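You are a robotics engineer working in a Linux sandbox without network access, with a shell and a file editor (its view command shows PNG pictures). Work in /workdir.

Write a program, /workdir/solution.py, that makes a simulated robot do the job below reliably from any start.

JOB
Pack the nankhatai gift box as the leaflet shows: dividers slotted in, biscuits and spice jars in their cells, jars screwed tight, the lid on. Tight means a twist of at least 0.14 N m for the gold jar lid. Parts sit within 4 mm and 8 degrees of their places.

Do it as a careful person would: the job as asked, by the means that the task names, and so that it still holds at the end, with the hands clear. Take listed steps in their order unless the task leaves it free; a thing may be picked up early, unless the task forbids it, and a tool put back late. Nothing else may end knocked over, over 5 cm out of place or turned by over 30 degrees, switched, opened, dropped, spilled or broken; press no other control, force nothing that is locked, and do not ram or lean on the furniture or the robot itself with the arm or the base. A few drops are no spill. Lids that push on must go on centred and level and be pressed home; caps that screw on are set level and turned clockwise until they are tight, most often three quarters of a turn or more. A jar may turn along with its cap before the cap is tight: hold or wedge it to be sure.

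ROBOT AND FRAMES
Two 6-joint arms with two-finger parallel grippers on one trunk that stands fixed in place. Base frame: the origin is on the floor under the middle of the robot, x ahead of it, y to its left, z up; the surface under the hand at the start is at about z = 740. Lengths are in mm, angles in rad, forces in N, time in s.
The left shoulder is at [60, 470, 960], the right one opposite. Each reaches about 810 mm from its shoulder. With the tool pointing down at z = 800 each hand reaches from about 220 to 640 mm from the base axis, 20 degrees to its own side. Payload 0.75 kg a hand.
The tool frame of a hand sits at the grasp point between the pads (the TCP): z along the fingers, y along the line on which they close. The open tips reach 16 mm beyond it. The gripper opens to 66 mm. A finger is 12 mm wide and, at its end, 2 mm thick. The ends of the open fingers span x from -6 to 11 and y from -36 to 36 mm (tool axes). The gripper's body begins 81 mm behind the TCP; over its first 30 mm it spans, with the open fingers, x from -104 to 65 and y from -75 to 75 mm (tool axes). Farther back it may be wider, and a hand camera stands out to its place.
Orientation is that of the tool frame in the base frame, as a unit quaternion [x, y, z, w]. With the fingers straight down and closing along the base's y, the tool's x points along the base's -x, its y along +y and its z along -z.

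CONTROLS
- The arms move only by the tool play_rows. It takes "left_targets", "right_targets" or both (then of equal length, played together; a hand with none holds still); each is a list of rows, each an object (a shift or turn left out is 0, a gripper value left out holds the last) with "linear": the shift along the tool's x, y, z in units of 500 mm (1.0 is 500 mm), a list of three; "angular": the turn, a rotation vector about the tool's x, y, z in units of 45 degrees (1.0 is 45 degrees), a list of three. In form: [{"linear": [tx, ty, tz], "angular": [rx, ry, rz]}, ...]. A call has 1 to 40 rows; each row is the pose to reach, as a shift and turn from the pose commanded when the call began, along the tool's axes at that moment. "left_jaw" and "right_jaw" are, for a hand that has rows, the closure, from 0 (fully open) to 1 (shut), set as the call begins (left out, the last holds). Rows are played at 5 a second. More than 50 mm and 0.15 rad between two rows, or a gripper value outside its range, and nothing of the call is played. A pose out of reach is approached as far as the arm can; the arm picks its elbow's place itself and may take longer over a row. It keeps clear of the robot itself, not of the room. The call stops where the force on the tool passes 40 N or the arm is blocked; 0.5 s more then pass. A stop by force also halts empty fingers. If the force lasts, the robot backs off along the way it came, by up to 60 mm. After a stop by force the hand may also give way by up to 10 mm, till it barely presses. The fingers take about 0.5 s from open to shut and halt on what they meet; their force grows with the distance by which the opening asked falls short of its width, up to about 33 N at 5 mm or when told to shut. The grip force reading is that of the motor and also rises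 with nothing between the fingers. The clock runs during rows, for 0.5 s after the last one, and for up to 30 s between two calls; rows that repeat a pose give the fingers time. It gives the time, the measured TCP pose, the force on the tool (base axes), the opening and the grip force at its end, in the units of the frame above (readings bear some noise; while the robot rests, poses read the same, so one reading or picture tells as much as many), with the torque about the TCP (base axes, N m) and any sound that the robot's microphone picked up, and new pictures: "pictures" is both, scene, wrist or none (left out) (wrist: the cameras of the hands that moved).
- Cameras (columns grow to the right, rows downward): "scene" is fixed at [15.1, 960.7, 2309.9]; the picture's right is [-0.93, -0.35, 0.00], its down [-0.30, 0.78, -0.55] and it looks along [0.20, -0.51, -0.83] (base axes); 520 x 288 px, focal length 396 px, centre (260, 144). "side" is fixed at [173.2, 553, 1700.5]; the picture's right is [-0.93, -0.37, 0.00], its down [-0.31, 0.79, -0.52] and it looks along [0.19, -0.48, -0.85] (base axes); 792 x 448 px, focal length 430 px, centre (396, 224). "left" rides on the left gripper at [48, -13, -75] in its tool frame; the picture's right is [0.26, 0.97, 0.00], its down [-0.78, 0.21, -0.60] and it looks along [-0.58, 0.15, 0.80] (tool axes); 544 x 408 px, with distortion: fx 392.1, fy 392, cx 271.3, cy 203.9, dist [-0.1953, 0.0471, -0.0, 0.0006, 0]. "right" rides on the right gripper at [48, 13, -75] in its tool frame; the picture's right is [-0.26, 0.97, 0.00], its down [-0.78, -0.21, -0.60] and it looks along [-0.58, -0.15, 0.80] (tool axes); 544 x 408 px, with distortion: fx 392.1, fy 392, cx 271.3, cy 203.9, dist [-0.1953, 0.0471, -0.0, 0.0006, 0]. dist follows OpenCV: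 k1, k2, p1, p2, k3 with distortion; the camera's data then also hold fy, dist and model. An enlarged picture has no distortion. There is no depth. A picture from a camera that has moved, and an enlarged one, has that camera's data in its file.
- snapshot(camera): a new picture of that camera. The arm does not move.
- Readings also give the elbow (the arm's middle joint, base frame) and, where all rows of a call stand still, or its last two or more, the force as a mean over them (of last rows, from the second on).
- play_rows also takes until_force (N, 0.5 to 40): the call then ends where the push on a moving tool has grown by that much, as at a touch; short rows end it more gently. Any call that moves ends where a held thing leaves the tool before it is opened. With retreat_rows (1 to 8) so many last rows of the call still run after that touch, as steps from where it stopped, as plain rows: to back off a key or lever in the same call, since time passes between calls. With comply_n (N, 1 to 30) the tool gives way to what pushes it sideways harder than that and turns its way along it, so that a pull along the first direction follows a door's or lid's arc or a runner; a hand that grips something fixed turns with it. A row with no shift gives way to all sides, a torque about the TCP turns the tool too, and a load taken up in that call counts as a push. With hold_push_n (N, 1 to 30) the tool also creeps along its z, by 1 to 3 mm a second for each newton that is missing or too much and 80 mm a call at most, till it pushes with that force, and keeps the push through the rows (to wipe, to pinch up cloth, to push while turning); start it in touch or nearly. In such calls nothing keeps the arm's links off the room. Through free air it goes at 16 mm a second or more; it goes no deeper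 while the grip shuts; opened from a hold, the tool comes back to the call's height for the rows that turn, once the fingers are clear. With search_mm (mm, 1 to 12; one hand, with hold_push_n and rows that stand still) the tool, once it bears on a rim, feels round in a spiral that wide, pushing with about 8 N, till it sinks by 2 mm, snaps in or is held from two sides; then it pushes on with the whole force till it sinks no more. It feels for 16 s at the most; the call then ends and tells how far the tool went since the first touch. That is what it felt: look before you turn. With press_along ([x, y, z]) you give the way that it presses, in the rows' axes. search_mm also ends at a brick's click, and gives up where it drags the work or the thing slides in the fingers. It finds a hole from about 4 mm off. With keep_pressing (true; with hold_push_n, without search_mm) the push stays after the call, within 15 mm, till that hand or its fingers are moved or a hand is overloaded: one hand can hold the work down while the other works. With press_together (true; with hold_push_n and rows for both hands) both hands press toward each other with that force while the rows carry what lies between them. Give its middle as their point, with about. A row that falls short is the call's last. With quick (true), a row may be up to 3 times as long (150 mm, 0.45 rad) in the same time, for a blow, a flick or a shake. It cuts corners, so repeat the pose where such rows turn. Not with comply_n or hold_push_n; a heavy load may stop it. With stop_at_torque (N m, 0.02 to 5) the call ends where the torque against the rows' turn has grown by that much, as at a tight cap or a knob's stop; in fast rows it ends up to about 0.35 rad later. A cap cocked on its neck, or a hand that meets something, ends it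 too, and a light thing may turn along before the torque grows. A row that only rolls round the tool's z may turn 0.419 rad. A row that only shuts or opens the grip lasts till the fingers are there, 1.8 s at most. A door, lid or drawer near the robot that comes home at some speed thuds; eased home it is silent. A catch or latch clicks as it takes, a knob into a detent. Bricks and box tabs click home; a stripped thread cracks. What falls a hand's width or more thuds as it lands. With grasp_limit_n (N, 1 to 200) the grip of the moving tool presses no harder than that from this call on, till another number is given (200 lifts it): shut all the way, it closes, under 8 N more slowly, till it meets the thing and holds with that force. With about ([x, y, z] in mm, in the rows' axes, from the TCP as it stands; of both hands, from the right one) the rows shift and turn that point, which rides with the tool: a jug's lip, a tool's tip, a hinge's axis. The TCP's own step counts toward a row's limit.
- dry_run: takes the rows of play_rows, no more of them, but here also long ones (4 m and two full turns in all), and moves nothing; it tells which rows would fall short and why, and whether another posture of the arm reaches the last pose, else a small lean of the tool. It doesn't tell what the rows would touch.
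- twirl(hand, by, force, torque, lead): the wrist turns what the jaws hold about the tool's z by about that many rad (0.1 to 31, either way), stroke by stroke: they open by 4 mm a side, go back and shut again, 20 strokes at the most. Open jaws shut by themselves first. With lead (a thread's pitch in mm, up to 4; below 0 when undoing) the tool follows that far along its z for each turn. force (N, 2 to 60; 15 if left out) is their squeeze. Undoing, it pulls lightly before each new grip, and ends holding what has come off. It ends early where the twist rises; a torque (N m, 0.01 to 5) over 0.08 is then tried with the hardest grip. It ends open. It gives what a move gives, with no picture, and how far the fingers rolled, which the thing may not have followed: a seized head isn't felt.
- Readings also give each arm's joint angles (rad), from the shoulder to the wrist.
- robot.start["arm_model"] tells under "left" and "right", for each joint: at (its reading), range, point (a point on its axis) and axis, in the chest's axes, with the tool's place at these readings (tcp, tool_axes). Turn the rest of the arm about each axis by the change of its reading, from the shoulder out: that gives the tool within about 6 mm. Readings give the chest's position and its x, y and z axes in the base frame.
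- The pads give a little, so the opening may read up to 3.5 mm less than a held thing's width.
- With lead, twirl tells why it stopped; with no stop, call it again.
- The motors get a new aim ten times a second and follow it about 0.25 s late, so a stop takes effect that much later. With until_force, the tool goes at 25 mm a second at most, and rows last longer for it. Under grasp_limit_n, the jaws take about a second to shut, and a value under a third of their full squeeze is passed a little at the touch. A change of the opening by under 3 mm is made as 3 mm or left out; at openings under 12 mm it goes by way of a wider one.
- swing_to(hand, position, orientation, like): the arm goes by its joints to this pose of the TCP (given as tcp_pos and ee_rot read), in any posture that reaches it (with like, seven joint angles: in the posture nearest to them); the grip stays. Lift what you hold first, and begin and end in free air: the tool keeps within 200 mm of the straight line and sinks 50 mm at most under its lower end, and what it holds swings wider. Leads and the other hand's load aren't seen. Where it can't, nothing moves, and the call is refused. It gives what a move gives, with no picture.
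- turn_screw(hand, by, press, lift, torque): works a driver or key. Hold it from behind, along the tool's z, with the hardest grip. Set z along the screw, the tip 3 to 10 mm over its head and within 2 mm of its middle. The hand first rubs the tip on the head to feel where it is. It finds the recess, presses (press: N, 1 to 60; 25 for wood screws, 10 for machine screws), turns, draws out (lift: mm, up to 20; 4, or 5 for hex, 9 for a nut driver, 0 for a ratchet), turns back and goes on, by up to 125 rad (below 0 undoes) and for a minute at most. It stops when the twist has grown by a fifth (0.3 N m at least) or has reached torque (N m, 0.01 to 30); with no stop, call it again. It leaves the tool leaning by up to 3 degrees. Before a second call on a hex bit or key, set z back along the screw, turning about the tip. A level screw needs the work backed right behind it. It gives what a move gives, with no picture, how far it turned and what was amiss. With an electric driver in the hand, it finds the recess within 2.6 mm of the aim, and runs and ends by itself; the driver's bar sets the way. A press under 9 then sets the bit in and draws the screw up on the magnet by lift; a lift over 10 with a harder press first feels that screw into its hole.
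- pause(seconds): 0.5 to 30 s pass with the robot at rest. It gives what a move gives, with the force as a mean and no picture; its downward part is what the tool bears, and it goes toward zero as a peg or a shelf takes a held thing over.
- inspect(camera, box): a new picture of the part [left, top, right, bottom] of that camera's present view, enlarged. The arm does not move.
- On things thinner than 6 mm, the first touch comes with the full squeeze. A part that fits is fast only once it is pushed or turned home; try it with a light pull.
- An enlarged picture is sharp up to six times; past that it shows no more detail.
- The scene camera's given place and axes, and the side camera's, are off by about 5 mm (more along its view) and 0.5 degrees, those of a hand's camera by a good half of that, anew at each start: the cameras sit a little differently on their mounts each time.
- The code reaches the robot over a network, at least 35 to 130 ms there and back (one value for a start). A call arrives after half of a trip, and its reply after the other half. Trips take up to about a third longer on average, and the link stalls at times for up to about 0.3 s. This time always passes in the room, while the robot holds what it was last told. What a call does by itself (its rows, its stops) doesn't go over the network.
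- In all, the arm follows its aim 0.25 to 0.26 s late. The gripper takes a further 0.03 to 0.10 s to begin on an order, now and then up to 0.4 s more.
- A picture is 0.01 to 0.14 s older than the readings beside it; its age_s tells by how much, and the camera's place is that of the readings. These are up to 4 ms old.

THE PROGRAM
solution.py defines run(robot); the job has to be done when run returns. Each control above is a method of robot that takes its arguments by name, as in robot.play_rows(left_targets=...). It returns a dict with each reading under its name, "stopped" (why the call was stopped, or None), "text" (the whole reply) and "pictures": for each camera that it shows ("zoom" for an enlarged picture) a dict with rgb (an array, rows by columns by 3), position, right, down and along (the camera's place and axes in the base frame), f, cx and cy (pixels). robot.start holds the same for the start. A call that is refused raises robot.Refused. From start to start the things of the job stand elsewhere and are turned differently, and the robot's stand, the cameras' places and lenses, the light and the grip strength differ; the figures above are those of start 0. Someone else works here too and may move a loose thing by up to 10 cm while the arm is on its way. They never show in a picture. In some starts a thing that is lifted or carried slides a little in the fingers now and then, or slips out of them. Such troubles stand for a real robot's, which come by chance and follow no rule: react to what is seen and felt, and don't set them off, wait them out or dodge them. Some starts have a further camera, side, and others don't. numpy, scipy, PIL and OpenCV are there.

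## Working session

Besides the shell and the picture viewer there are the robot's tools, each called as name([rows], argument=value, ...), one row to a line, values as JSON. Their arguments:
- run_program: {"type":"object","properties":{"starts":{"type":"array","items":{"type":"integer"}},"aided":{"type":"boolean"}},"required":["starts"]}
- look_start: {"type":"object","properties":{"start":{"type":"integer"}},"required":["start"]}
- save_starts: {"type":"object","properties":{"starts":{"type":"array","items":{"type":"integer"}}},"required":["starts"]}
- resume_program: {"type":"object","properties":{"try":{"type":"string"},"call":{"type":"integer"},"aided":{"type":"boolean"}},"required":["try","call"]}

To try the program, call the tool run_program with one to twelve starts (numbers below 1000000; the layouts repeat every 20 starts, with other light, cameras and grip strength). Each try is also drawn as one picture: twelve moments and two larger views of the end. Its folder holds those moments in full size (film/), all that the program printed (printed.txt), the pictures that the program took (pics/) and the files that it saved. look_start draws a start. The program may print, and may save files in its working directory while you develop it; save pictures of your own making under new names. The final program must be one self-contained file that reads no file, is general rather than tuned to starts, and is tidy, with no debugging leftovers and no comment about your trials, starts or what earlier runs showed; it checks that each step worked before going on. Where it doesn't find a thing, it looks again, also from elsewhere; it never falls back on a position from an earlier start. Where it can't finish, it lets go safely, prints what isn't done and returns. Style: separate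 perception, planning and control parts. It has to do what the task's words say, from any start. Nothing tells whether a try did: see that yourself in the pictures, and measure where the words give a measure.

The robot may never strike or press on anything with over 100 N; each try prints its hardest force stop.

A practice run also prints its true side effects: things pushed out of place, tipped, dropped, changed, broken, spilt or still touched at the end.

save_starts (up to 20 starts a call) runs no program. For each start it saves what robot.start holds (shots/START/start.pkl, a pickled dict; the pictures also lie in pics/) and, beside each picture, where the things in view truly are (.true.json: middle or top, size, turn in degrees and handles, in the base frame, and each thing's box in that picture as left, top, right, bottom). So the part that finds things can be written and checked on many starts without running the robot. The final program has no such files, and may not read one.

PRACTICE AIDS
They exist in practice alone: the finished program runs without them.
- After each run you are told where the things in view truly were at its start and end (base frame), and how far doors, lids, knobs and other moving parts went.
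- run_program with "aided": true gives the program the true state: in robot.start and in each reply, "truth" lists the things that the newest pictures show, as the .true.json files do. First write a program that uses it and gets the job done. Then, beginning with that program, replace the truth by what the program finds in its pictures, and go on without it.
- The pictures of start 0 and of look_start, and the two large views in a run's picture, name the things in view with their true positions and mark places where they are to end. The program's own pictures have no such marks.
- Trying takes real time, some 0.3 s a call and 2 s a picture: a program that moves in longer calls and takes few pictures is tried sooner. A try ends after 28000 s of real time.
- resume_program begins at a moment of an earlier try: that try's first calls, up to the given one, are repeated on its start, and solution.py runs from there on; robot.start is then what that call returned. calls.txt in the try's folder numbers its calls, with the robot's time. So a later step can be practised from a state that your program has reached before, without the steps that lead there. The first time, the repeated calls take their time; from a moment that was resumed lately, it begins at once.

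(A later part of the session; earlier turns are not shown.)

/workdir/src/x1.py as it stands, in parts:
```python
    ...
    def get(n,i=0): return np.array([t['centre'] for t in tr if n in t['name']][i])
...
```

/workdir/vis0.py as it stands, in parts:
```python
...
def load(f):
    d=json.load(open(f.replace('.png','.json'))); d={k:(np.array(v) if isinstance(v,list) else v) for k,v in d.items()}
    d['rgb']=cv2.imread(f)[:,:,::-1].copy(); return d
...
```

```bash
cd /workdir; cat src/g_arm.py src/dev.py src/x0.py src/y1.py
```

```text
# =============================================================================
# Control: one arm
# =============================================================================

class Arm:
    """Moves one hand to true poses, making up for the sag and the friction of its joints."""
    ROW_TURN = 0.11
    OPEN = 66.0
    STIFFNESS = np.array([180, 180, 180, 20, 20, 7])
    REVERSAL = np.array([0.7, 0.7, 1.5, 2, 2, 2]) / 1000

    def __init__(self, robot, side):
        self.robot, self.side = robot, side
        self.kinematics = Kinematics(robot.start, side)
        self.read(robot.start)
        self.model = HandModel(self.kinematics, self.reading, robot.start["pictures"][side])
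        self.cast = np.zeros(3, np.float32)
        self.drag, self.stickiness = np.zeros(6), np.full(6, 0.9)
        self.command = self.joints + self.lag(self.joints, self.drag)

    def read(self, reply):
        self.reply = reply
        self.reading = pose(reply[self.side + "_tcp_pos"],
                            Rotation.from_quat(reply[self.side + "_ee_rot"]).as_matrix())
        self.joints = self.kinematics.inverse(self.reading)
        self.gap = reply[self.side + "_finger_gap"]

    def call(self, control, **arguments):
        reply = getattr(self.robot, control)(**arguments)
        self.read(reply)
        self.other.read(reply)
        return reply

    @property
    def tool(self):
        return self.model.tool(self.joints)

    def lag(self, q, drag):
        """Command less reading for each joint; drag is +1 or -1 by the way that it last moved."""
        upper, fore = np.sin(q[1] + self.kinematics.crank), np.sin(q[1] + q[2])
        hand = 0.2 * (fore * np.cos(q[4]) + np.cos(q[1] + q[2]) * np.sin(q[4]) * np.cos(q[3]))
        sag = np.array([0, -14 * upper - 12 * fore - 29 * hand, -7 * fore + 4 * hand, 0, -13 * hand, 0])
        friction = np.array([2.2, 8 + 9 * abs(upper) + 5 * hand, 5.4, 2.8, 3.2, 2.2])
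        return (sag + drag * friction * self.stickiness) / 1000

    def line(self, a, b, step):
        """Joint angles along the straight way between two true poses."""
        change = difference(b, a)
        count = int(np.ceil(max(norm(change[:3]) / step, norm(change[3:]) / self.ROW_TURN, 1e-3)))
        return [self.model.joints(nudged(a, change * k / count)) for k in range(1, count + 1)]

    def sweep(self, a, b, step=35.0, angle=ROW_TURN):
        """Joint angles along the straight way between two sets of joint angles."""
        for count in itertools.count(1):
            path = [a + (b - a) * k / count for k in range(count + 1)]
            poses = [self.kinematics.forward(q) for q in path]
            changes = np.array([difference(p, q) for p, q in zip(poses[1:], poses)])
            if norm(changes[:, :3]).max() <= step and norm(changes[:, 3:]).max() <= angle:
                return path[1:]

    def play(self, commands, opening=None, hold=1, **options):
        """Sends joint commands as rows. A stop ends them and leaves the arm where it is."""
        rows = [self.command]
        for command in commands:
            rows += self.sweep(rows[-1], command, 48.0, 0.14)
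        rows = rows[1:] + rows[-1:] * hold
        while rows:
            origin, part, rows = inverse(self.kinematics.forward(self.command)), rows[:40], rows[40:]
            self.command = part[-1]
            steps = [origin @ self.kinematics.forward(q) for q in part]
            call = {self.side + "_targets": [{"linear": (step[:3, 3] / 500).tolist(),
                                              "angular": (rotvec(step) / (np.pi / 4)).tolist()} for step in steps]}
            if opening is not None:
                call[self.side + "_jaw"] = float(np.clip(1 - opening / self.OPEN, 0, 1))
            call.update({key: value for key, value in options.items() if key != "pictures" or not rows})
            if self.call("play_rows", **call)["stopped"]:
                self.command = self.joints.copy()
                break
        return self.reply

    def follow(self, path, touch=False, **options):
        """Plays a path of joint angles. With touch, a lag at its end counts as contact, not as drift."""
        before, drag, commands = self.joints, self.drag, []
        for previous, q in zip([self.joints] + path, path):
            self.drag = np.clip(self.drag + (q - previous) / self.REVERSAL, -1, 1)
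            commands.append(q + self.lag(q, self.drag))
        if not self.play(commands, **options)["stopped"] and not touch:
            if norm(path[-1] - before) < 0.1:
                friction = self.lag(before, 1) - self.lag(before, 0)
                overshoot = (self.joints - path[-1]) * (self.drag - drag) / 4
                self.stickiness = np.clip(self.stickiness * (1 - 0.5 * overshoot / friction), 0.5, 1.3)
            self.settle(before)
        return self.reply

    def bend(self, force):
        """The offset of the joint commands with which the hand presses with this force."""
        here = self.kinematics.forward(self.joints)[:3, 3]
        slopes = np.array([self.kinematics.forward(self.joints + 1e-3 * e)[:3, 3] - here for e in np.eye(6)])
        return slopes @ force / self.STIFFNESS

    def settle(self, before):
        """Takes the arm's place in free air as the new base of the friction model."""
        sag = self.lag(self.joints, 0)
        held = np.clip((self.command - self.joints - sag) / (self.lag(self.joints, 1) - sag), -1, 1)
        self.drag = np.where(abs(self.joints - before) > 0.003, self.drag, held)
        self.command = self.joints + self.lag(self.joints, self.drag)

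    def move(self, target, step=30.0, **options):
        return self.follow(self.line(self.tool, target, step), **options)

    def swing(self, target, **options):
        return self.follow(self.sweep(self.joints, self.model.joints(target)), **options)

    def grip(self, opening, force=200, rows=1, **options):
        still = [{"linear": [0, 0, 0], "angular": [0, 0, 0]}] * rows
        return self.call("play_rows", grasp_limit_n=force, **options, **{
            self.side + "_targets": still, self.side + "_jaw": float(np.clip(1 - opening / self.OPEN, 0, 1))})

    def picture(self):
        """The hand camera's present view."""
        shot = self.reply.get("pictures", {}).get(self.side)
        if shot is None:
            shot = self.robot.snapshot(camera=self.side)["pictures"][self.side]
        picture = Picture(shot, self.tool @ self.model.mount, self.cast)
        for sign in (-1, 1):
            picture.hide(apply(self.tool, finger_corners(self.gap, sign)))
        return picture


import pickle, time
np.set_printoptions(precision=2,suppress=True,linewidth=200)
class Log:
    def __init__(s,robot):
        s._r=robot; s.start=robot.start; s.Refused=robot.Refused; s.n=0; s.f=open('log.pkl','wb'); s.keep('start',{},robot.start)
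    def keep(s,n,kw,r):
        d={k:v for k,v in r.items() if k!='pictures'}
        d['pictures']={c:{a:(b if a!='rgb' else cv2.imencode('.png',b)[1].tobytes()) for a,b in p.items()} for c,p in r.get('pictures',{}).items()}
        pickle.dump((n,kw,d),s.f); s.f.flush(); s.last=r
    def __getattr__(s,n):
        def f(**kw):
            r=getattr(s._r,n)(**kw); s.n+=1; s.keep(n,kw,r); return r
        return f
class _P(pickle.Pickler):
    def persistent_id(s,o): return 'robot' if isinstance(o,Log) else None
    def reducer_override(s,o):
        if (isinstance(o,type) or callable(o)) and getattr(o,'__name__',None) in globals() and globals()[o.__name__] is o and getattr(o,'__module__',None)==__name__: return (eval,('__import__("builtins")._G["%s"]'%o.__name__,))
        return NotImplemented
def save_state(robot,name,state):
    with open(f'ck_{name}.pkl','wb') as f: _P(f).dump((robot.n,state))
    print(f'[checkpoint {name} after call {robot.n}]')
def load_state(robot,path):
    import builtins; builtins._G=globals()
    u=type('U',(pickle.Unpickler,),{'persistent_load':lambda s,p:robot})(open(path,'rb'))
    n,state=u.load(); robot.n=n
    return state
def aim(arm,target,dist,az,out=0,lat=0,yaw=0):
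    R=rot_z(az)@rot_y(-out*DEG)@turn(EX*lat*DEG)@rot_z(yaw*DEG)@TOOL_DOWN
    m=arm.model.mount
    return pose(target-R@(m[:3,3]+m[:3,:3]@unit(np.array([0,-.27,1]))*dist),R)
def reach(arm,T):
    q=arm.model.joints(T); return q[2]>.15 and np.all(q>arm.kinematics.limits[:,0]+.05) and np.all(q<arm.kinematics.limits[:,1]-.05)
def heading(arm,p): return np.arctan2(*(p-arm.kinematics.shoulder)[[1,0]])
def quick_calib(robot):
    A={s:Arm(robot,s) for s in ('left','right')}
    A['left'].other,A['right'].other=A['right'],A['left']
    t=[t for t in robot.start['truth'] if t['name']=='gift box'][0]
    cal=Calibration([a.model for a in A.values()]); cal.new_place(flat_pose(*t['centre'][:2],740,t['yaw']*DEG))
    A['right'].swing(pose([300,-450,1000],TOOL_DOWN))
    for side,sg in (('left',-1),('right',1)):
        a=A[side]; first=True
        for dist,yaw,out,lat in ((300,0,10,0),(230,0,25,0),(400,0,40,0),(250,40,15,25),(250,90,20,0),(250,-40,15,-25),(250,-90,20,0),(350,-30,30,-20),(350,30,30,20)):
            b=cal.box(); T=aim(a,b[:3,3],dist,heading(a,b[:3,3]),out,lat,yaw)
            if not reach(a,T): continue
            a.swing(T,pictures='wrist'); p=a.picture()
            f=fit_outline([p],box_outline,b,[15,15,10,.08,.08,.08],(30,20,12,6,3,2))
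            if f.good(.6,80): cal.add(a.model,a.joints,p,f)
            t0=time.time(); r=cal.solve(); print(side,f.matched,f.seen,r,round(time.time()-t0,2))
        a.swing(pose([300,-450*sg,1000],TOOL_DOWN))
        print(a.model.errors*a.model.SPREAD/np.r_[[DEG]*6,1,1,1,[DEG]*3,1,1,1,[DEG]*3])
    print(cal.places)
    for a in A.values(): a.shot0=robot.start['pictures'][a.side]
    return A,cal
SAVED=[]
def keep(name,p,arm):
    SAVED.append((name,p.rgb.astype(np.uint8),p.camera,p.focal,p.centre,p.dist,arm.tool,arm.gap)); pickle.dump(SAVED,open('views.pkl','wb'))
def zoom(arm,P,w):
    p=arm.picture(); c=p.project(P); h=w*.75
    x=np.clip(c[0]-w/2,0,544-w); y=np.clip(c[1]-h/2,0,408-h)
    shot=arm.robot.inspect(camera=arm.side,box=[int(x),int(y),int(x+w),int(y+h)])['pictures']['zoom']
    return Picture(shot,p.camera)
from functools import partial
LONG=partial(divider_outline,length=192,notch_at=31.25,notches_up=True); SHORT=partial(divider_outline,length=177,notch_at=28.75,notches_up=False)
def fmt(d): return np.r_[d[:3],d[3:]/DEG]
def grasp(yaw,tip,tilt=0,pad=2.5):
    R=rot_z(yaw)@rot_y(-tilt)@TOOL_DOWN
    return pose(np.array(tip,float)-R@[pad,0,16],R)
def rep(tag,a,T=None):
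    r=a.reply; print(tag,'t',round(r['t'],1),'err',None if T is None else fmt(difference(a.tool,T)),'F',r[a.side+'_ft_force'],'M',r[a.side+'_torque'],'gap',a.gap,r[a.side+'_grip_force'],r['stopped'],[l for l in r['text'].split('\n') if not l.startswith(('left_','right_','t:','chest','pictures','truth','left joints','right joints'))])
def go(a,T,z=880,**k):
    a.move(shifted(a.tool,[0,0,max(0,z-a.tool[2,3])]),hold=0); a.swing(shifted(T,[0,0,max(0,z-T[2,3])]),hold=0); a.move(T,**k)
def fine(a,T,tol=.5,**k):
    for i in range(3):
        d=difference(a.tool,T)
        if norm(d[:3])<tol and norm(d[3:])<.25*DEG: break
        a.move(T,hold=2,**k)
def look(a,P,dist,yaw=0,out=0):
    for o in range(out,50,5):
        T=aim(a,P,dist,heading(a,P),o,0,yaw)
        if reach(a,T): break
    go(a,T,pictures='wrist',opening=66); p=a.picture(); keep('v',p,a); return p
def truth(robot,n,i=0):
    t=[t for t in robot.last['truth'] if n in t['name']][i]; return flat_pose(*t['centre'][:2],t['foot_top_z'][0],t['yaw']*DEG)
def watch(a,box,w=300):
    cam=a.tool@a.model.mount; p=Picture(a.robot.start['pictures'][a.side] if not hasattr(a,'shot0') else a.shot0,cam); c=p.project(box[:3,3]+[0,0,25]); h=w*.75
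    x=np.clip(c[0]-w/2,0,544-w); y=np.clip(c[1]-h/2,0,408-h)
    z=Picture(a.robot.inspect(camera=a.side,box=[int(x),int(y),int(x+w),int(y+h)])['pictures']['zoom'],cam); keep('w',z,a); return z
def best_yaw(a,P,G,ns=2):
    c=[P@pose((0,0,0),rot_z(k*2*np.pi/ns)) for k in range(ns)]
    return min(c,key=lambda P:abs(a.model.joints(P@G)[5]))
FLAT=[5,5,.3,.002,.002,.05]

def seebox(R,box,w=330):
    z=watch(R,box,w); fb=fit_outline([z],box_outline,box,[3,3,1,.003,.003,.02],(8,4,3,2)); print(' box',fmt(difference(fb.pose,box)),fb.matched,fb.seen)
    return z,flat_pose(*fb.pose[:2,3],740,yaw_of(fb.pose))
def observer(R,box,dist=430,out=20):
    T=aim(R,box[:3,3]+[0,0,25],dist,heading(R,box[:3,3]),out); m=R.model.mount
    go(R,T,opening=66)

def resume(robot,ck):
    robot=Log(robot); st=load_state(robot,'/workdir/runs/'+ck)
    for a in st[0].values(): a.read(robot.start); a.drag=np.zeros(6); a.command=a.joints+a.lag(a.joints,0)
    return (robot,)+tuple(st)
def seek_view(a,target,dist,out,az=None,lat=0,yaw=0):
    for o in range(out,60,4):
        T=aim(a,np.array(target,float),dist,heading(a,np.array(target)) if az is None else az,o,lat,yaw)
        if reach(a,T) and a.model.joints(T)[2]>.35: return T
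LOOSE=[20,20,15,.1,.1,.1]
def setup(robot):
    A={s:Arm(robot,s) for s in ('left','right')}; L,R=A['left'],A['right']; L.other,R.other=R,L
    R.swing(pose([300,-450,1000],TOOL_DOWN))
    L.swing(seek_view(L,(500,0,750),450,10),pictures='wrist'); p=L.picture(); keep('first',p,L)
    t0=time.time(); f=search_box([p],LOOSE); print('search',f.pose[:3,3],yaw_of(f.pose)/DEG,f.matched,f.seen,round(time.time()-t0,1))
    cal=Calibration([a.model for a in A.values()]); cal.new_place(f.pose); cal.add(L.model,L.joints,p,f); cal.solve()
    for a,sg in ((L,1),(R,-1)):
        fl=[]
        for dist,yaw,out,lat in ((320,0,10,0),(230,0,25,0),(400,0,40,0),(250,40,15,25),(250,90,20,0),(250,-40,15,-25),(250,-90,20,0),(350,-30,30,-20),(350,30,30,20)):
            b=cal.box(); T=seek_view(a,b[:3,3],dist,out,None,lat,yaw)
            if T is None: print('no view',dist,yaw); continue
            a.swing(T,pictures='wrist'); p=a.picture()
            f=fit_outline([p],box_outline,b,LOOSE,(30,20,12,6,3,2)); tag=''
            if not f.good(.6,80):
                keep('bad',p,a); tag='S%d/%d'%(f.matched,f.seen); f=search_box([p],LOOSE)
                if f is None: print('none'); continue
                if abs(wrapped(yaw_of(f.pose)-yaw_of(b)))>np.pi/2: f.pose=f.pose@pose(rotation=rot_z(np.pi))
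            if f.good(.6,80): cal.add(a.model,a.joints,p,f); fl.append(floor_tones(p,f.pose))
            r=cal.solve(); print(a.side,tag,f.matched,f.seen,end=' | ')
        print(r.round(1)); a.cast=(np.median(np.vstack(fl),0)-WHITE).astype(np.float32); print(a.side,'cast',a.cast,np.array([np.median(x,0) for x in fl]).std(0))
        a.swing(pose([300,450*sg,1000],TOOL_DOWN))
    print(cal.places)
    for a in A.values(): a.shot0=robot.start['pictures'][a.side]
    return A,cal
def run(robot):
    robot=Log(robot); truth0=robot.start['truth']; A,cal=setup(robot)
    save_state(robot,'cal',(A,cal))
    for a,sg in ((A['left'],1),(A['right'],-1)):
        for x,y in ((300,150),(450,150),(600,150),(600,450),(450,450),(300,450)):
            a.swing(seek_view(a,(x,y*sg,750),390,-10,0),pictures='wrist'); keep('survey '+a.side,a.picture(),a)
        names=('divider','square','gold') if sg>0 else ('biscuit','box lid'); n=0
        for t in truth0:
            if not any(k in t['name'] for k in names): continue
            if not t['tilt'] and np.random.rand()>.35: continue
            P=np.array(t['centre']); big='divider' in t['name'] or 'box lid' in t['name']
            for out,lat in ((-12,0),(15,25 if n%2 else -25)):
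                T=seek_view(a,P,260 if big else 170,out,None,lat)
                if T is not None: go(a,T,pictures='wrist'); keep('close '+a.side,a.picture(),a)
            n+=1
            T=pose([P[0],P[1],860],TOOL_DOWN)
            if reach(a,T) and n<5:
                a.move(shifted(T,[0,0,20])); a.move(T,step=8); e=[norm(difference(a.tool,T)[:3])]
                for i in range(3): a.move(T,hold=2); e.append(norm(difference(a.tool,T)[:3]))
                print('servo',a.joints[2].round(2),np.array(e),a.stickiness)
        go(a,pose([300,450*sg,1000],TOOL_DOWN))
    pickle.dump(({s:a.cast for s,a in A.items()},cal.box(),truth0),open('extra.pkl','wb'))
```

```bash
cd /workdir; cat lib2.py views.py mont.py; cat src/x3.py src/x7.py src/x8.py; ls runs; ls runs/022_start24; ls shots; cat runs/022_start24/printed.txt | head -60
```

```text
import pickle,cv2,numpy as np
src=''.join(open(f'/workdir/src/{n}.py').read() for n in ('a_geom','b_vision','c_parts','e_calib'))
exec(src)
from mont import mont
np.set_printoptions(precision=2,suppress=True,linewidth=200)
def pic(v):
    p=Picture(dict(rgb=v[1],f=v[3][0],fy=v[3][1],cx=v[4][0]+.5,cy=v[4][1]+.5,dist=v[5]),v[2]); p.tool=v[6]; p.gap=v[7]; return p
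def ray(p,px):
    px=np.asarray(px,float).reshape(-1,1,2)
    K=np.array([[p.focal[0],0,p.centre[0]],[0,p.focal[1],p.centre[1]],[0,0,1]])
    u=cv2.undistortPointsIter(px,K,p.dist,None,None,(3,50,1e-9))[:,0]
    return np.c_[u,np.ones(len(u))]@p.camera[:3,:3].T
def onplane(p,px,P0,n):
    r=ray(p,px); e=p.camera[:3,3]; return e+r*(((P0-e)@n)/(r@n))[:,None]
def rectify(p,T,xr,yr,k,gain=1.0,grid=10):
    """view of plane z=0 of pose T"""
    xs=np.arange(xr[0],xr[1],1/k)+.5/k; ys=np.arange(yr[0],yr[1],1/k)+.5/k
    X,Y=np.meshgrid(xs,ys); P=apply(T,np.stack([X,Y,0*X],-1))
    px=p.project(P).astype(np.float32)
    im=cv2.remap(p.rgb,px,None,cv2.INTER_CUBIC)
    im=np.clip(255*(np.clip(im,0,255)/255)**(1/gain),0,255).astype(np.uint8)[:,:,::-1].copy()
    ov=im.copy()
    for x in range(int(np.ceil(xr[0]/grid))*grid,int(xr[1])+1,grid):
        u=int((x-xr[0])*k); cv2.line(ov,(u,0),(u,im.shape[0]),(0,255,255),1); cv2.putText(im,str(x),(u+2,12),0,.4,(0,255,255),1)
    for y in range(int(np.ceil(yr[0]/grid))*grid,int(yr[1])+1,grid):
        u=int((y-yr[0])*k); cv2.line(ov,(0,u),(im.shape[1],u),(0,255,255),1); cv2.putText(im,str(y),(2,u-2),0,.4,(0,255,255),1)
    return cv2.addWeighted(im,.75,ov,.25,0)
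def draw(p,outline,P,k=1,im=None,col=(0,255,255),reach=2,blocks=()):
    if im is None: im=cv2.resize(np.clip(p.rgb*min(3,200/np.percentile(p.rgb,98)),0,255)[:,:,::-1].astype(np.uint8),None,fx=k,fy=k,interpolation=cv2.INTER_CUBIC)
    pts,al,ac,st=outline(apply(inverse(P),p.camera[:3,3])).arrays(P)
    px=p.project(pts); ok=p.shows(px)
    for b in blocks: ok&=~b.cuts(p.camera[:3,3],pts)
    for q in px[ok]: cv2.circle(im,tuple(((q+.5)*k*16-8).astype(int)),14,col,-1,cv2.LINE_AA,4)
    return im
def fingers(p):
    for s in (-1,1): p.hide(apply(p.tool,finger_corners(p.gap,s)))
    return p
def log(run):
    f=open(run+'/log.pkl','rb'); out=[]
    while 1:
        try: out.append(pickle.load(f))
        except Exception: return out
def shot(p):
    p=dict(p); p['rgb']=cv2.imdecode(np.frombuffer(p['rgb'],np.uint8),1); return p
def fmt(d): return np.r_[d[:3],d[3:]/DEG]
def reading(r,side): return pose(r[side+'_tcp_pos'],Rotation.from_quat(r[side+'_ee_rot']).as_matrix())
from lib2 import *
import sys
V=[pic(v) for v in pickle.load(open(sys.argv[1]+'/views.pkl','rb'))]
idx=eval(sys.argv[2]) if len(sys.argv)>2 else range(len(V))
ims=[]
for i in idx:
    p=V[i]; im=cv2.resize(np.clip(p.rgb*min(2.5,230/np.percentile(p.rgb,99)),0,255)[:,:,::-1].astype(np.uint8),(544,408)); cv2.putText(im,str(i),(5,20),0,0.7,(0,255,255),2); ims.append(im)
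mont(ims,'v/m1.png',4,.88); print(len(V))
import sys,cv2,numpy as np
def mont(files,out,cols,scale=1.0):
    ims=[cv2.imread(f) if isinstance(f,str) else f for f in files]
    ims=[cv2.resize(i,None,fx=scale,fy=scale,interpolation=cv2.INTER_AREA if scale<1 else cv2.INTER_CUBIC) for i in ims]
    h=max(i.shape[0] for i in ims); w=max(i.shape[1] for i in ims)
    rows=(len(ims)+cols-1)//cols
    M=np.zeros((rows*h,cols*w,3),np.uint8)
    for k,i in enumerate(ims):
        r,c=divmod(k,cols); M[r*h:r*h+i.shape[0],c*w:c*w+i.shape[1]]=i
        if isinstance(files[k],str): cv2.putText(M,'/'.join(files[k].split('/')[-3:]).replace('/pics','').replace('.png',''),(c*w+3,r*h+14),0,0.45,(0,255,255),1)
    cv2.imwrite(out,M)
if __name__=='__main__':
    mont(sys.argv[4:],sys.argv[1],int(sys.argv[2]),float(sys.argv[3]))
def run(robot):
    robot=Log(robot); T0={n:[flat_pose(*t['centre'][:2],t['foot_top_z'][0],t['yaw']*DEG) for t in robot.start['truth'] if n in t['name']] for n in ('long','short','saffron','pistachio','clove','gold','rose','cocoa','cardamom','box lid')}
    A,cal=quick_calib(robot); L,R=A['left'],A['right']; box=cal.box()
    G=grasp(np.pi/2,(-96.5,0,12)); T=box@G
    go(L,shifted(T,[0,0,30]),opening=30); L.move(T,step=10); L.grip(0,20)
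    new=flat_pose(360,25,740,-90*DEG); T=new@inverse(box)@L.tool
    L.move(T,step=8,touch=True); L.grip(30); L.move(shifted(L.tool,[0,0,60]))
    p=look(L,new[:3,3],300,0,10); f=fit_outline([p],box_outline,new,[10,10,.3,.002,.002,.1],(20,12,6,3,2)); box=f.pose; print('box',fmt(difference(box,new)),f.matched,f.seen)
    observer(R,box); z,box=seebox(R,box)
    for name,i,ol,slot in (('long',0,LONG,flat_pose(0,28.75,6.3)),('long',1,LONG,flat_pose(0,-28.75,6.3)),('short',0,SHORT,flat_pose(31.25,0,6.3,np.pi/2)),('short',1,SHORT,flat_pose(-31.25,0,6.3,np.pi/2))):
        P=T0[name][i]; p=look(L,P[:3,3],240,0,15)
        f=fit_outline([p],ol,P,[3,3,.5,.005,.005,.02],(6,4,3,2)); print(name,i,'found',fmt(difference(f.pose,P)),f.matched,f.seen)
        G=grasp(0,(0,0,9)); P=best_yaw(L,f.pose,G); T=P@G
        go(L,shifted(T,[0,0,20]),opening=20); L.move(T,step=8); L.grip(0); rep('gripped',L,T); held=inverse(L.tool)@P; held[1,3]=0
        L.move(shifted(L.tool,[0,0,15]),step=5)
        S=best_yaw(L,box@slot,inverse(held)); T=shifted(S,[0,0,45])@inverse(held)
        go(L,T,z=850)
        for h in (26,16,8,0):
            T=shifted(S,[0,0,h])@inverse(held); L.move(T,step=4,touch=h<20); rep('down %d'%h,L,T)
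        L.grip(16); go(L,pose([330,300,900],L.tool[:3,:3]))
        z,box=seebox(R,box); fd=fit_outline([z],ol,box@slot,[2,2,3,.02,.03,.02],(6,4,3,2))
        print(' after div',fmt(difference(fd.pose,box@slot)),fd.matched,fd.seen)
    save_state(robot,'div',(A,cal,T0,box))
    for name,x in (('saffron',-62.5),('pistachio',0),('clove',62.5)):
        P=T0[name][0]; p=look(L,P[:3,3]+[0,0,30],150)
        f=fit_outline([p],jar_outline,P,[3,3,.5,.005,.005,.02],(8,4,3,2)); print(name,'found',fmt(difference(f.pose,P)),f.matched,f.seen)
        G=grasp(0,(0,0,23)); P=best_yaw(L,f.pose,G,4); T=P@G
        go(L,shifted(T,[0,0,30]),opening=66); L.move(T,step=8); L.grip(0,20); rep('gripped',L,T); held=inverse(L.tool)@P; held[1,3]=0
        S=best_yaw(L,box@flat_pose(x,0,6.3),inverse(held)); T=shifted(S,[0,0,50])@inverse(held)
        go(L,T,z=880,pictures='wrist'); p=L.picture(); keep('own',p,L); rep('hover',L,T)
        f=fit_outline([p],jar_outline,L.tool@held,[2,2,2,.03,.03,.03],(12,6,3,2)); print(' in hand',fmt(difference(f.pose,L.tool@held)),f.matched,f.seen)
        watch(R,shifted(L.tool,[0,0,-25]),120)
        for h in (26,8,0):
            T=shifted(S,[0,0,h])@inverse(held); L.move(T,step=5,touch=h<2); rep('down %d'%h,L,T)
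        L.grip(56); L.move(shifted(L.tool,[0,0,60]))
    save_state(robot,'jar',(A,cal,T0,box))
E6=np.eye(6)[5]
def run(robot):
    robot,A,cal,T0,box=resume(robot,'017_start0/ck_cap0.pkl'); L,R=A['left'],A['right']
    L.move(shifted(L.tool,[0,0,20])); z,box=seebox(R,box)
    for k in (1,2,0):
        x=(-62.5,0,62.5)[k]
        J=box@flat_pose(x,0,6.3+36); p=look(L,J[:3,3]+[0,0,12],150)
        f=fit_outline([p],lambda e:(lambda o:(o.ring(20.6,12,ANY),o)[1])(Outline()),J,[3,3,.3,.005,.005,.02],(20,8,4,2)); print('cap',fmt(difference(f.pose,J)),f.matched,f.seen)
        if f.share<.5: return
        P=flat_pose(*f.pose[:2,3],J[2,3],heading(L,J[:3,3])+2.9); G=grasp(0,(0,0,1),pad=0.5); U=P@G
        go(L,shifted(U,[0,0,30]),opening=54); L.move(U,step=8); fine(L,U); rep('at',L,U); L.grip(0,200); rep('gripped',L,U)
        c=L.command+L.bend(-(8,5,8)[k]*EZ); L.play([c],hold=2); rep('pressed',L,U)
        hi=0
        for j in range(1,60):
            L.play([c-E6*.1*j],hold=2); lag=L.joints[5]-L.command[5]; r=L.reply
            print('%.1f lag %.1f M %.2f'%(.1*j,lag*1000,r['left_torque'][2]),fmt(difference(L.tool,U))[:3],r['left_ft_force'],L.gap,r['left_grip_force'],r['stopped'],r.get('sound'),[l for l in r['text'].split('\n') if 'sound' in l or 'crack' in l])
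            hi+=lag>.028
            if hi>5 or lag>.09 or L.reply['stopped'] or L.joints[5]<-2.9: break
        L.drag=np.zeros(6); L.play([L.joints+L.lag(L.joints,0)],hold=1)
        L.grip(52); L.move(shifted(L.tool,[0,0,90]))
        go(L,pose([330,300,900],TOOL_DOWN)); z=watch(R,box,330); fb=fit_outline([z],box_outline,box,[10,10,1,.003,.003,.2],(40,30,20,12,8,4,3,2)); print(' box',fmt(difference(fb.pose,box)),fb.matched,fb.seen)
        if fb.share<.5: return
        box=flat_pose(*fb.pose[:2,3],740,yaw_of(fb.pose))
def ringfit(p,P,r,h,reach=(20,10,5,3,2)):
    return fit_outline([p],lambda e:(lambda o:(o.ring(r,h,ANY),o)[1])(Outline()),P,[5,5,.3,.003,.003,.02],reach)
def run(robot):
    robot,A,cal,T0,box=resume(robot,'017_start0/ck_cap0.pkl'); L,R=A['left'],A['right']
    L.move(shifted(L.tool,[0,0,20])); R.move(shifted(R.tool,[0,0,5])); z,box=seebox(R,box)
    # the hand's shape
    T=pose([380,-120,960],TOOL_DOWN); R.swing(T)
    V=aim(L,T[:3,3]+[0,0,70],380,-1.2,50); print(reach(L,V)); L.swing(V,pictures='wrist',opening=66); p=L.picture(); keep('hand',p,R)
    for yaw in (-1.2,-1.2+np.pi/2):
        R.swing(pose(T[:3,3],rot_z(yaw)@TOOL_DOWN),opening=48); keep('hand',Picture(robot.snapshot(camera='left')['pictures']['left'],L.tool@L.model.mount),R)
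        keep('hand',zoom(L,R.tool[:3,3]+[0,0,30],160),R)
    R.swing(pose([300,-400,950],TOOL_DOWN)); observer(L,box); z,box=seebox(L,box)
    for name,i,cx,cy,tilt,yaw in (('cocoa',1,62.5,-57.5,0,0),('rose',0,0,-57.5,0,0),('cardamom',1,62.5,57.5,0,45),('cocoa',0,-62.5,57.5,24,47)):
        P=T0[name][i]
        if name!='cardamom':
            for d,o in ((250,0),(150,30)): look(R,P[:3,3]+[0,0,25],d,0,o)
        p=look(R,P[:3,3]+[0,0,25],150); P=flat_pose(*P[:3,3],yaw*DEG)
        f=fit_outline([p],biscuit_outline,P,[5,5,.3,.003,.003,.02],(10,5,3,2)); print(name,fmt(difference(f.pose,P)),f.matched,f.seen)
        P=shifted(P,[-1,1.2,0]); G=grasp(0,(0,0,15),tilt*DEG); T=P@G
        go(R,shifted(T,[0,0,35]),opening=62,pictures='wrist'); keep('hover',R.picture(),R); R.move(T,step=8); fine(R,T); rep('at',R,T); R.grip(0,4,rows=1); rep('gripped',R,T); R.grip(0,4,rows=3); rep('gripped',R,T); held=inverse(R.tool)@P; held[1,3]=0
        S=flat_pose(*apply(box,[cx,cy,6.3]),yaw*DEG); T=shifted(S,[0,0,60])@inverse(held); print(R.model.joints(T))
        go(R,T,z=880,pictures='wrist'); keep('own',R.picture(),R); rep('over',R,T)
        watch(L,shifted(R.tool,[0,0,-35]),140)
        for h in (30,15,5):
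            T=shifted(S,[0,0,h])@inverse(held); R.move(T,step=5,touch=h<20); rep('down %d'%h,R,T)
        watch(L,shifted(R.tool,[0,0,-35]),140)
        R.grip(R.gap+6,30); R.move(shifted(R.tool,[0,0,70]))
    R.swing(pose([300,-400,950],TOOL_DOWN));  z,box=seebox(L,box); p=look(R,box[:3,3]+[0,0,25],300)
    save_state(robot,'bis',(A,cal,T0,box))
    P=T0['box lid'][0]; p=look(R,P[:3,3]+[0,0,55],300); f=fit_outline([p],lid_outline,P,[5,5,.5,.005,.005,.03],(10,5,3,2)); print('lid',fmt(difference(f.pose,P)),f.matched,f.seen); P=f.pose
    G=grasp(heading(R,P[:3,3])-yaw_of(P),(0,0,60)); T=P@G
    go(R,shifted(T,[0,0,35]),opening=45,z=900); R.move(T,step=8); fine(R,T); rep('at',R,T); R.grip(0,200); rep('gripped',R,T); held=inverse(R.tool)@P; held[1,3]=0
    R.move(shifted(R.tool,[0,0,20]),step=5,pictures='wrist'); keep('own',R.picture(),R); rep('lifted',R,shifted(T,[0,0,20]))
    S=best_yaw(R,shifted(box,[0,0,6.3]),inverse(held)); T=shifted(S,[0,0,62])@inverse(held); print(R.model.joints(T))
    go(R,T,z=T[2,3],pictures='wrist'); p=R.picture(); keep('own',p,R); rep('over',R,T)
    f=fit_outline([p],lid_outline,R.tool@held,[3,3,3,.05,.05,.05],(20,10,5,3,2)); print('in hand',fmt(difference(f.pose,R.tool@held)),f.matched,f.seen)
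    z=watch(L,shifted(box,[0,0,40]),400); f=fit_outline([z],lid_outline,R.tool@held,[3,3,3,.05,.05,.05],(20,10,5,3,2)); print('observer',fmt(difference(f.pose,R.tool@held)),f.matched,f.seen)
    if f.share>.6: held=inverse(R.tool)@f.pose
    save_state(robot,'lid',(A,cal,T0,box,held,S))
    for h in (40,27,18,10,4,-1):
        T=shifted(S,[0,0,h])@inverse(held); R.move(T,step=4,touch=h<22); rep('down %d'%h,R,T)
        if h in (27,10,-1):
            z=watch(L,shifted(box,[0,0,20]),400); f=fit_outline([z],lid_outline,R.tool@held,[3,3,3,.05,.05,.05],(10,5,3,2)); print('   observer',fmt(difference(f.pose,shifted(S,[0,0,h]))),f.matched,f.seen)
        if R.tool[2,3]-T[2,3]>5: break
    R.grip(45); R.move(shifted(R.tool,[0,0,70])); R.swing(pose([300,-400,950],TOOL_DOWN)); z=watch(L,shifted(box,[0,0,20]),400)
002_start2
003_start2
004_start0
005_start0
006_start15
006_start16
006_start4
007_start0
007_start8
008_start0
009_start1
009_start11
009_start16
009_start23
009_start4
009_start7
010_start3
011_start0
012_start0
013_start0
014_start0
015_start0
016_start0
017_start0
018_start0
019_start0
020_start0
021_start0
022_start24
022_start31
calls.txt
ck_cal.pkl
extra.pkl
film
film.png
log.pkl
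pics
printed.txt
solution.py
views.pkl
0
1
10
11
12
13
14
15
16
17
18
19
2
3
4
5
6
7
8
9
search [562.18 -50.84 743.13] 90.53470933448233 364 390 2.5
left  237 272 | left  183 202 | left  331 372 | left  250 276 | left  190 210 | left  245 261 | left  229 241 | left  276 318 | left  329 396 | [1.5 2.2 0.8 5.1 1.5 0.6 2.1 0.9 2.  3. ]
left cast [0.11 0.09 5.22] [0.   0.   0.04]
right  268 296 | right  188 217 | right  324 381 | right  220 262 | right  226 248 | right  223 249 | right  177 195 | right  324 394 | right  271 322 | [1.5 2.2 0.8 5.1 1.6 0.6 2.1 0.9 2.1 3.  0.5 1.4 1.  1.6 0.9 1.5 0.6 0.9 0.8]
right cast [0.08 0.04 5.25] [0.   0.   0.04]
[array([553.22, -48.59, 160.02])]
[checkpoint cal after call 22]
servo 0.75 [1.89 3.5  1.82 0.54] [0.83 0.86 0.71 1.06 0.53 0.87]
servo 1.54 [1.89 1.79 0.45 1.48] [0.5  1.03 1.27 1.14 1.3  0.82]
servo 1.57 [1.5  0.23 2.94 0.75] [0.9  0.92 0.86 0.9  0.91 1.26]
servo 1.74 [2.04 0.24 0.42 1.  ] [0.96 0.92 1.03 0.91 1.18 1.3 ]
servo 1.99 [1.05 1.36 1.19 1.01] [1.09 0.86 1.1  0.92 0.71 0.79]
servo 1.69 [0.72 1.22 1.86 0.26] [1.22 0.93 1.17 0.93 1.2  0.78]
```

```bash
cd /workdir; python3 -c "
import pickle
T=pickle.load(open('truth_all.pkl','rb'))
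for t in T[4]: print({k:v for k,v in t.items() if k not in ('box',)})
"; cat runs/022_start24/calls.txt | head -5
```

```text
{'name': 'gift box', 'centre': [554.0, -53.0, 753.0], 'size': [212.0, 197.0, 27.0], 'yaw': -89.0, 'tilt': 0, 'foot_top_z': [740.0, 767.0]}
{'name': 'long divider', 'centre': [582.0, 232.0, 758.0], 'size': [192.0, 3.0, 21.0], 'yaw': -89.0, 'tilt': 0, 'foot_top_z': [748.0, 769.0]}
{'name': 'long divider', 'centre': [622.0, 233.0, 758.0], 'size': [192.0, 3.0, 21.0], 'yaw': -89.0, 'tilt': 0, 'foot_top_z': [748.0, 769.0]}
{'name': 'short divider', 'centre': [662.0, 234.0, 758.0], 'size': [177.0, 3.0, 21.0], 'yaw': -89.0, 'tilt': 180, 'foot_top_z': [748.0, 769.0]}
{'name': 'short divider', 'centre': [702.0, 235.0, 758.0], 'size': [177.0, 3.0, 21.0], 'yaw': -89.0, 'tilt': 180, 'foot_top_z': [748.0, 769.0]}
{'name': 'square saffron jar', 'centre': [458.0, 238.0, 770.0], 'size': [46.0, 46.0, 44.0], 'yaw': 120.0, 'tilt': 0, 'foot_top_z': [748.0, 792.0]}
{'name': 'square pistachio jar', 'centre': [514.0, 150.0, 770.0], 'size': [46.0, 46.0, 44.0], 'yaw': -89.0, 'tilt': 0, 'foot_top_z': [748.0, 792.0]}
{'name': 'square clove jar', 'centre': [398.0, 401.0, 762.0], 'size': [46.0, 46.0, 44.0], 'yaw': -41.0, 'tilt': 0, 'foot_top_z': [740.0, 784.0]}
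{'name': 'cardamom biscuit case', 'centre': [487.0, -305.0, 764.0], 'size': [49.0, 49.0, 33.0], 'yaw': -90.0, 'tilt': 0, 'foot_top_z': [748.0, 781.0]}
{'name': 'rose biscuit case', 'centre': [378.0, -190.0, 762.0], 'size': [49.0, 49.0, 33.0], 'yaw': 125.0, 'tilt': 19, 'foot_top_z': [736.0, 789.0]}
{'name': 'cocoa biscuit case', 'centre': [426.0, -474.0, 756.0], 'size': [49.0, 49.0, 33.0], 'yaw': 139.0, 'tilt': 0, 'foot_top_z': [740.0, 773.0]}
{'name': 'cocoa biscuit case', 'centre': [487.0, -223.0, 764.0], 'size': [49.0, 49.0, 33.0], 'yaw': -90.0, 'tilt': 0, 'foot_top_z': [748.0, 781.0]}
{'name': 'rose biscuit case', 'centre': [487.0, -387.0, 764.0], 'size': [49.0, 49.0, 33.0], 'yaw': -90.0, 'tilt': 0, 'foot_top_z': [748.0, 781.0]}
{'name': 'cardamom biscuit case', 'centre': [405.0, -327.0, 764.0], 'size': [49.0, 49.0, 33.0], 'yaw': 114.0, 'tilt': 0, 'foot_top_z': [748.0, 781.0]}
{'name': 'gift box lid', 'centre': [632.0, -305.0, 786.0], 'size': [211.0, 196.0, 76.0], 'yaw': -90.0, 'tilt': 0, 'foot_top_z': [748.0, 824.0]}
{'name': 'gold jar lid', 'centre': [622.0, 449.0, 746.0], 'size': [42.0, 42.0, 12.0], 'yaw': -18.0, 'tilt': 0, 'foot_top_z': [740.0, 752.0]}
1 2.4 s play_rows
2 4.8 s play_rows
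3 9.3 s play_rows
4 10.8 s play_rows
5 13.1 s play_rows
```

```bash
cd /workdir; python3 -c "
import pickle
for r in ('022_start24','022_start31'):
    V=pickle.load(open('runs/'+r+'/views.pkl','rb')); print([(i,v[0]) for i,v in enumerate(V)])
"; python3 views.py runs/022_start24 "[i for i in range(0,7)]+[17,18,19,20,21]"
```

```text
[(0, 'first'), (1, 'survey left'), (2, 'survey left'), (3, 'survey left'), (4, 'survey left'), (5, 'survey left'), (6, 'survey left'), (7, 'close left'), (8, 'close left'), (9, 'close left'), (10, 'close left'), (11, 'close left'), (12, 'close left'), (13, 'close left'), (14, 'close left'), (15, 'close left'), (16, 'close left'), (17, 'survey right'), (18, 'survey right'), (19, 'survey right'), (20, 'survey right'), (21, 'survey right'), (22, 'survey right'), (23, 'close right'), (24, 'close right'), (25, 'close right'), (26, 'close right'), (27, 'close right'), (28, 'close right'), (29, 'close right'), (30, 'close right'), (31, 'close right'), (32, 'close right')]
[(0, 'first'), (1, 'bad'), (2, 'bad'), (3, 'bad'), (4, 'survey left'), (5, 'survey left'), (6, 'survey left'), (7, 'survey left'), (8, 'survey left'), (9, 'survey left'), (10, 'close left'), (11, 'close left'), (12, 'close left'), (13, 'close left'), (14, 'close left'), (15, 'close left'), (16, 'close left'), (17, 'close left'), (18, 'close left'), (19, 'close left'), (20, 'survey right'), (21, 'survey right'), (22, 'survey right'), (23, 'survey right'), (24, 'survey right'), (25, 'survey right'), (26, 'close right'), (27, 'close right'), (28, 'close right'), (29, 'close right')]
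33
```

View /workdir/v/m1.png

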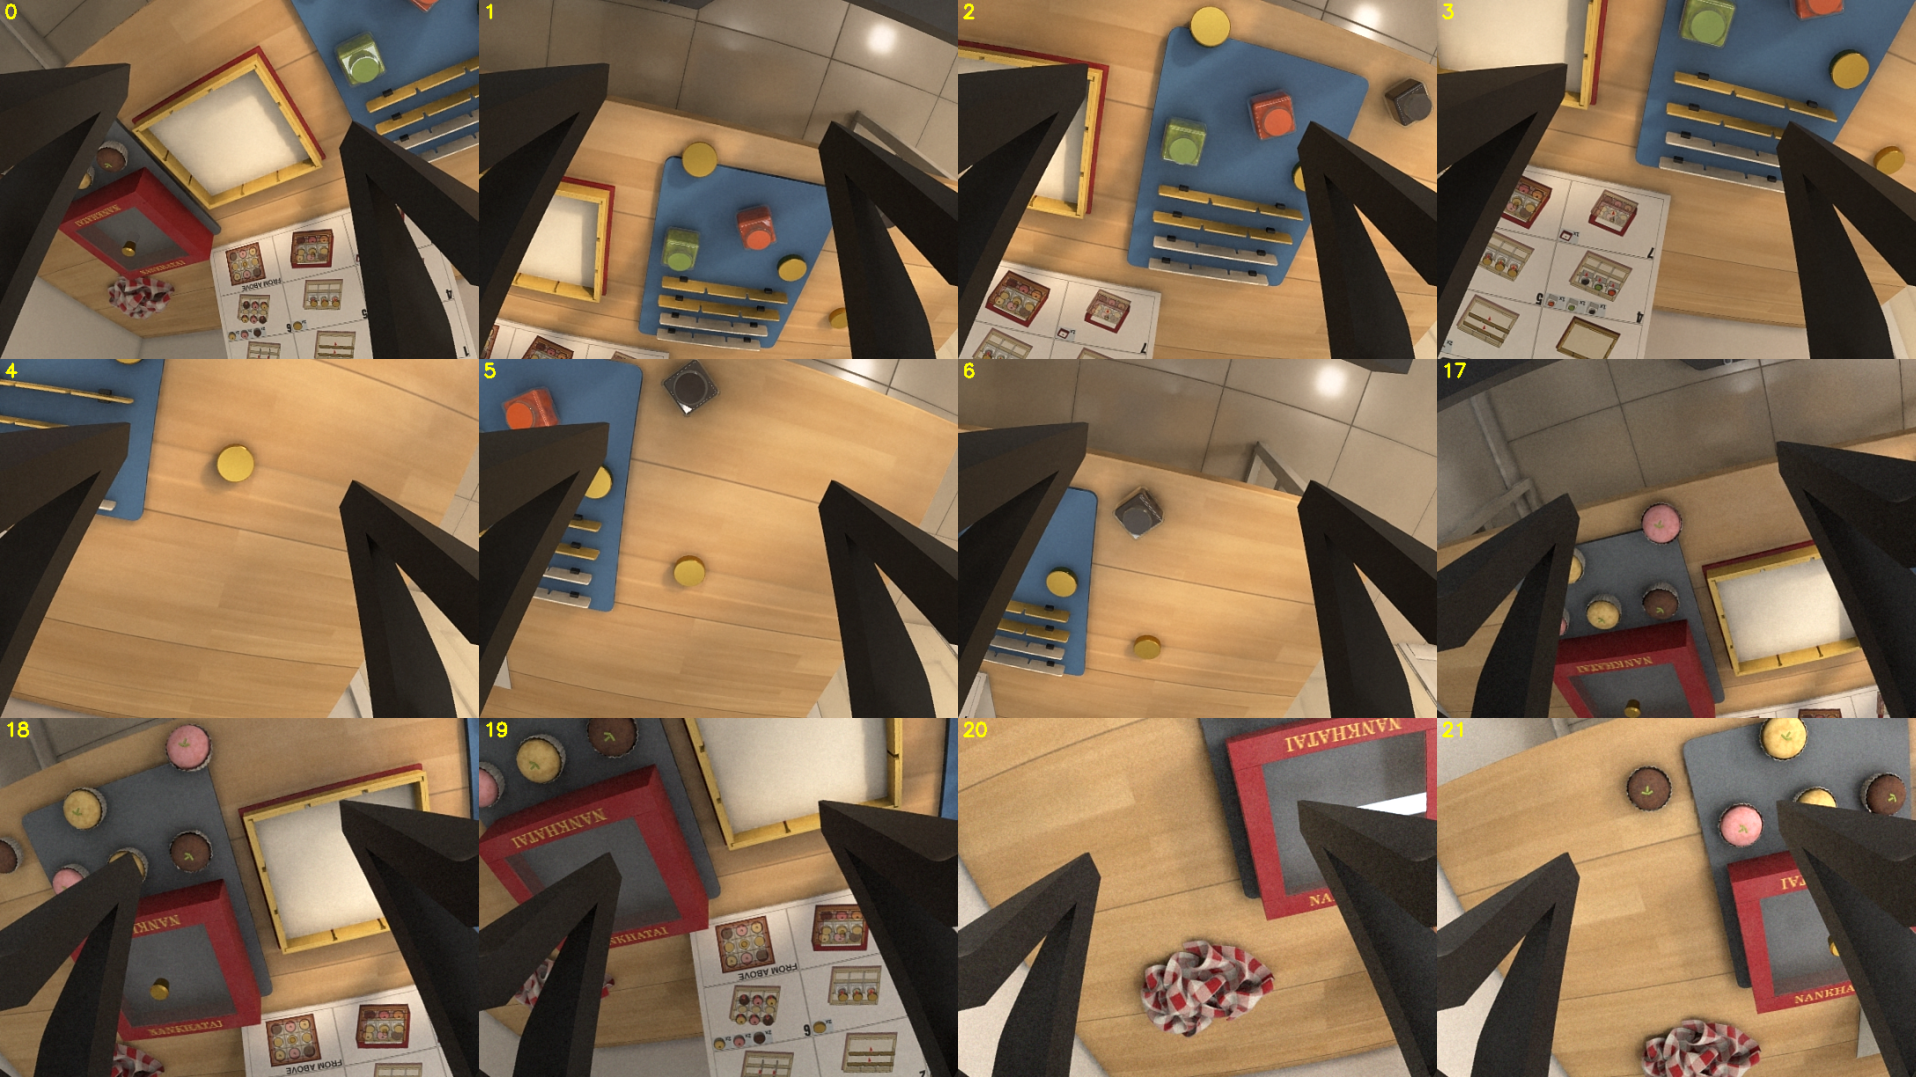

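```bash
cd /workdir; python3 -c "
import pickle,numpy as np
T=pickle.load(open('truth_all.pkl','rb'))
ab={'gift box':'BOX','long divider':'L','short divider':'S','gift box lid':'LID','gold jar lid':'cap'}
for k in sorted(T):
    s=[]
    for t in T[k]:
        n=ab.get(t['name']) or t['name'].replace('square ','')[:4]
        if n in 'LS' and any(x.startswith(n+'(') for x in s) and n=='L': continue
        ti=t['tilt'] if t['tilt']<90 else 180-t['tilt']
        s.append('%s(%d,%d%s%s)'%(n,t['centre'][0],t['centre'][1],' y%d'%t['yaw'] if n in('BOX','LID','L') else '',' T%d'%ti if ti else ''))
    print(k,' '.join(s))
"
```

```text
0 BOX(434,25 y-77) L(480,300 y-90) S(560,300) S(600,300) saff(415,373) pist(429,249) clov(518,474) card(315,-338) rose(288,-155) coco(375,-438) coco(360,-158) rose(387,-337) card(317,-255) LID(532,-255 y-90) cap(328,417)
1 BOX(498,-83 y-93) L(490,185 y-94) S(570,180) S(610,177) saff(443,233) pist(371,91) clov(333,306) card(335,-536) rose(300,-246) coco(317,-437) coco(387,-273) rose(494,-531) card(317,-355) LID(532,-355 y-90) cap(558,393)
2 BOX(524,40 y177) L(480,300 y-90) S(560,300) S(600,300) saff(310,452) pist(433,212) clov(413,289) card(388,-284) rose(277,-144 T18) coco(342,-363) coco(387,-173) rose(445,-425) card(295,-272) LID(532,-255 y-90) cap(485,453)
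3 BOX(513,-26 y83) L(480,250 y-90) S(560,250) S(600,250) saff(419,258) pist(410,170) clov(458,409) card(305,-487) rose(282,-222 T18) coco(326,-391) coco(392,-225) rose(391,-341) card(324,-309) LID(542,-359 y-86) cap(359,401)
4 BOX(554,-53 y-89) L(582,232 y-89) S(662,234) S(702,235) saff(458,238) pist(514,150) clov(398,401) card(487,-305) rose(378,-190 T19) coco(426,-474) coco(487,-223) rose(487,-387) card(405,-327) LID(632,-305 y-90) cap(622,449)
5 BOX(494,73 y-164) L(490,344 y-91) S(570,342) S(610,341) saff(420,346) pist(445,268) clov(331,353) card(387,-205) rose(317,-123) coco(348,-299) coco(387,-123) rose(295,-374) card(317,-205) LID(532,-205 y-90) cap(299,504)
6 BOX(494,45 y-94) L(480,300 y-90) S(560,300) S(600,300) saff(324,454) pist(433,207) clov(401,445 T10) card(296,-253) rose(307,-135) coco(303,-372) coco(387,-173) rose(387,-337) card(457,-415) LID(532,-255 y-90) cap(330,380)
7 BOX(467,108 y-97) L(480,400 y-90) S(560,400) S(600,400) saff(332,574) pist(401,265 T15) clov(435,541 T11) card(315,-157) rose(306,-71) coco(322,-247) coco(385,-80) rose(392,-244) card(488,-340) LID(533,-155 y-87) cap(513,551)
8 BOX(433,73 y-159) L(480,350 y-90) S(560,350) S(600,350) saff(396,354) pist(410,270) clov(316,346) card(387,-205) rose(317,-123) coco(294,-298) coco(387,-123) rose(445,-373) card(317,-205) LID(532,-205 y-90) cap(385,499)
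9 BOX(495,24 y-88) L(480,300 y-90) S(560,300) S(600,300) saff(394,353) pist(400,185) clov(435,446 T11) card(401,-239) rose(334,-155) coco(401,-324) coco(404,-157) rose(426,-434) card(331,-237) LID(546,-244 y-92) cap(298,364)
10 BOX(486,-90 y-81) L(480,200 y-90) S(560,200) S(600,200) saff(431,272) pist(421,85) clov(450,353) card(334,-339) rose(317,-273) coco(485,-511) coco(387,-273) rose(387,-437) card(356,-523) LID(532,-355 y-90) cap(344,298)
11 BOX(452,110 y-11) L(480,400 y-90) S(560,400) S(600,400) saff(449,578) pist(391,298) clov(410,480) card(307,-234) rose(291,-70) coco(318,-311) coco(387,-73) rose(496,-339) card(317,-155) LID(545,-127 y178) cap(330,480)
12 BOX(466,42 y-86) L(480,300 y-90) S(560,300) S(600,300) saff(367,318) pist(418,238) clov(435,398) card(387,-255) rose(317,-173) coco(385,-349) coco(431,-136) rose(317,-439) card(317,-255) LID(554,-335 y-76 T3) cap(311,450)
13 BOX(465,86 y-90) L(480,350 y-90) S(560,350) S(600,350) saff(428,346) pist(292,331) clov(410,430) card(385,-183) rose(321,-97) coco(301,-278) coco(391,-101) rose(382,-373) card(294,-181) LID(530,-193 y-94) cap(299,407)
14 BOX(454,-60 y-178) L(476,240 y-91) S(556,238) S(596,237) saff(296,401) pist(421,144) clov(457,402) card(467,-456) rose(306,-230) coco(385,-419) coco(393,-247) rose(310,-482) card(317,-305) LID(532,-305 y-90) cap(382,343)
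15 BOX(597,98 y-90) L(530,350 y-90) S(610,350) S(650,350) saff(361,507) pist(463,294) clov(483,369) card(442,-196) rose(378,-109) coco(356,-309) coco(448,-115) rose(520,-361) card(372,-191) LID(586,-207 y-94) cap(485,473 T22)
16 BOX(533,95 y6) L(530,350 y-90) S(610,350) S(650,350) saff(385,505) pist(326,418 T16) clov(460,430) card(349,-325) rose(331,-129 T21) coco(502,-368) coco(437,-123) rose(437,-287) card(367,-205) LID(582,-205 y-90) cap(544,499)
17 BOX(454,-64 y14) L(530,200 y-90) S(610,200) S(650,200) saff(469,248) pist(460,120) clov(547,353) card(444,-338) rose(376,-254) coco(423,-529) coco(446,-256) rose(402,-428) card(374,-336) LID(589,-343 y-92) cap(473,405)
18 BOX(595,75 y-90) L(580,350 y-90) S(660,350) S(700,350) saff(617,500 T6) pist(500,218 T16) clov(533,382) card(507,-384) rose(379,-139 T20) coco(420,-380) coco(487,-123) rose(638,-316) card(404,-284) LID(643,-149 y-91 T3) cap(401,374)
19 BOX(477,35 y-94) L(480,300 y-90) S(560,300) S(600,300) saff(403,379) pist(424,197) clov(316,438 T13) card(386,-239) rose(315,-158) coco(441,-404) coco(385,-157) rose(347,-373 T19) card(313,-260) LID(531,-236 y-89) cap(399,454)
```

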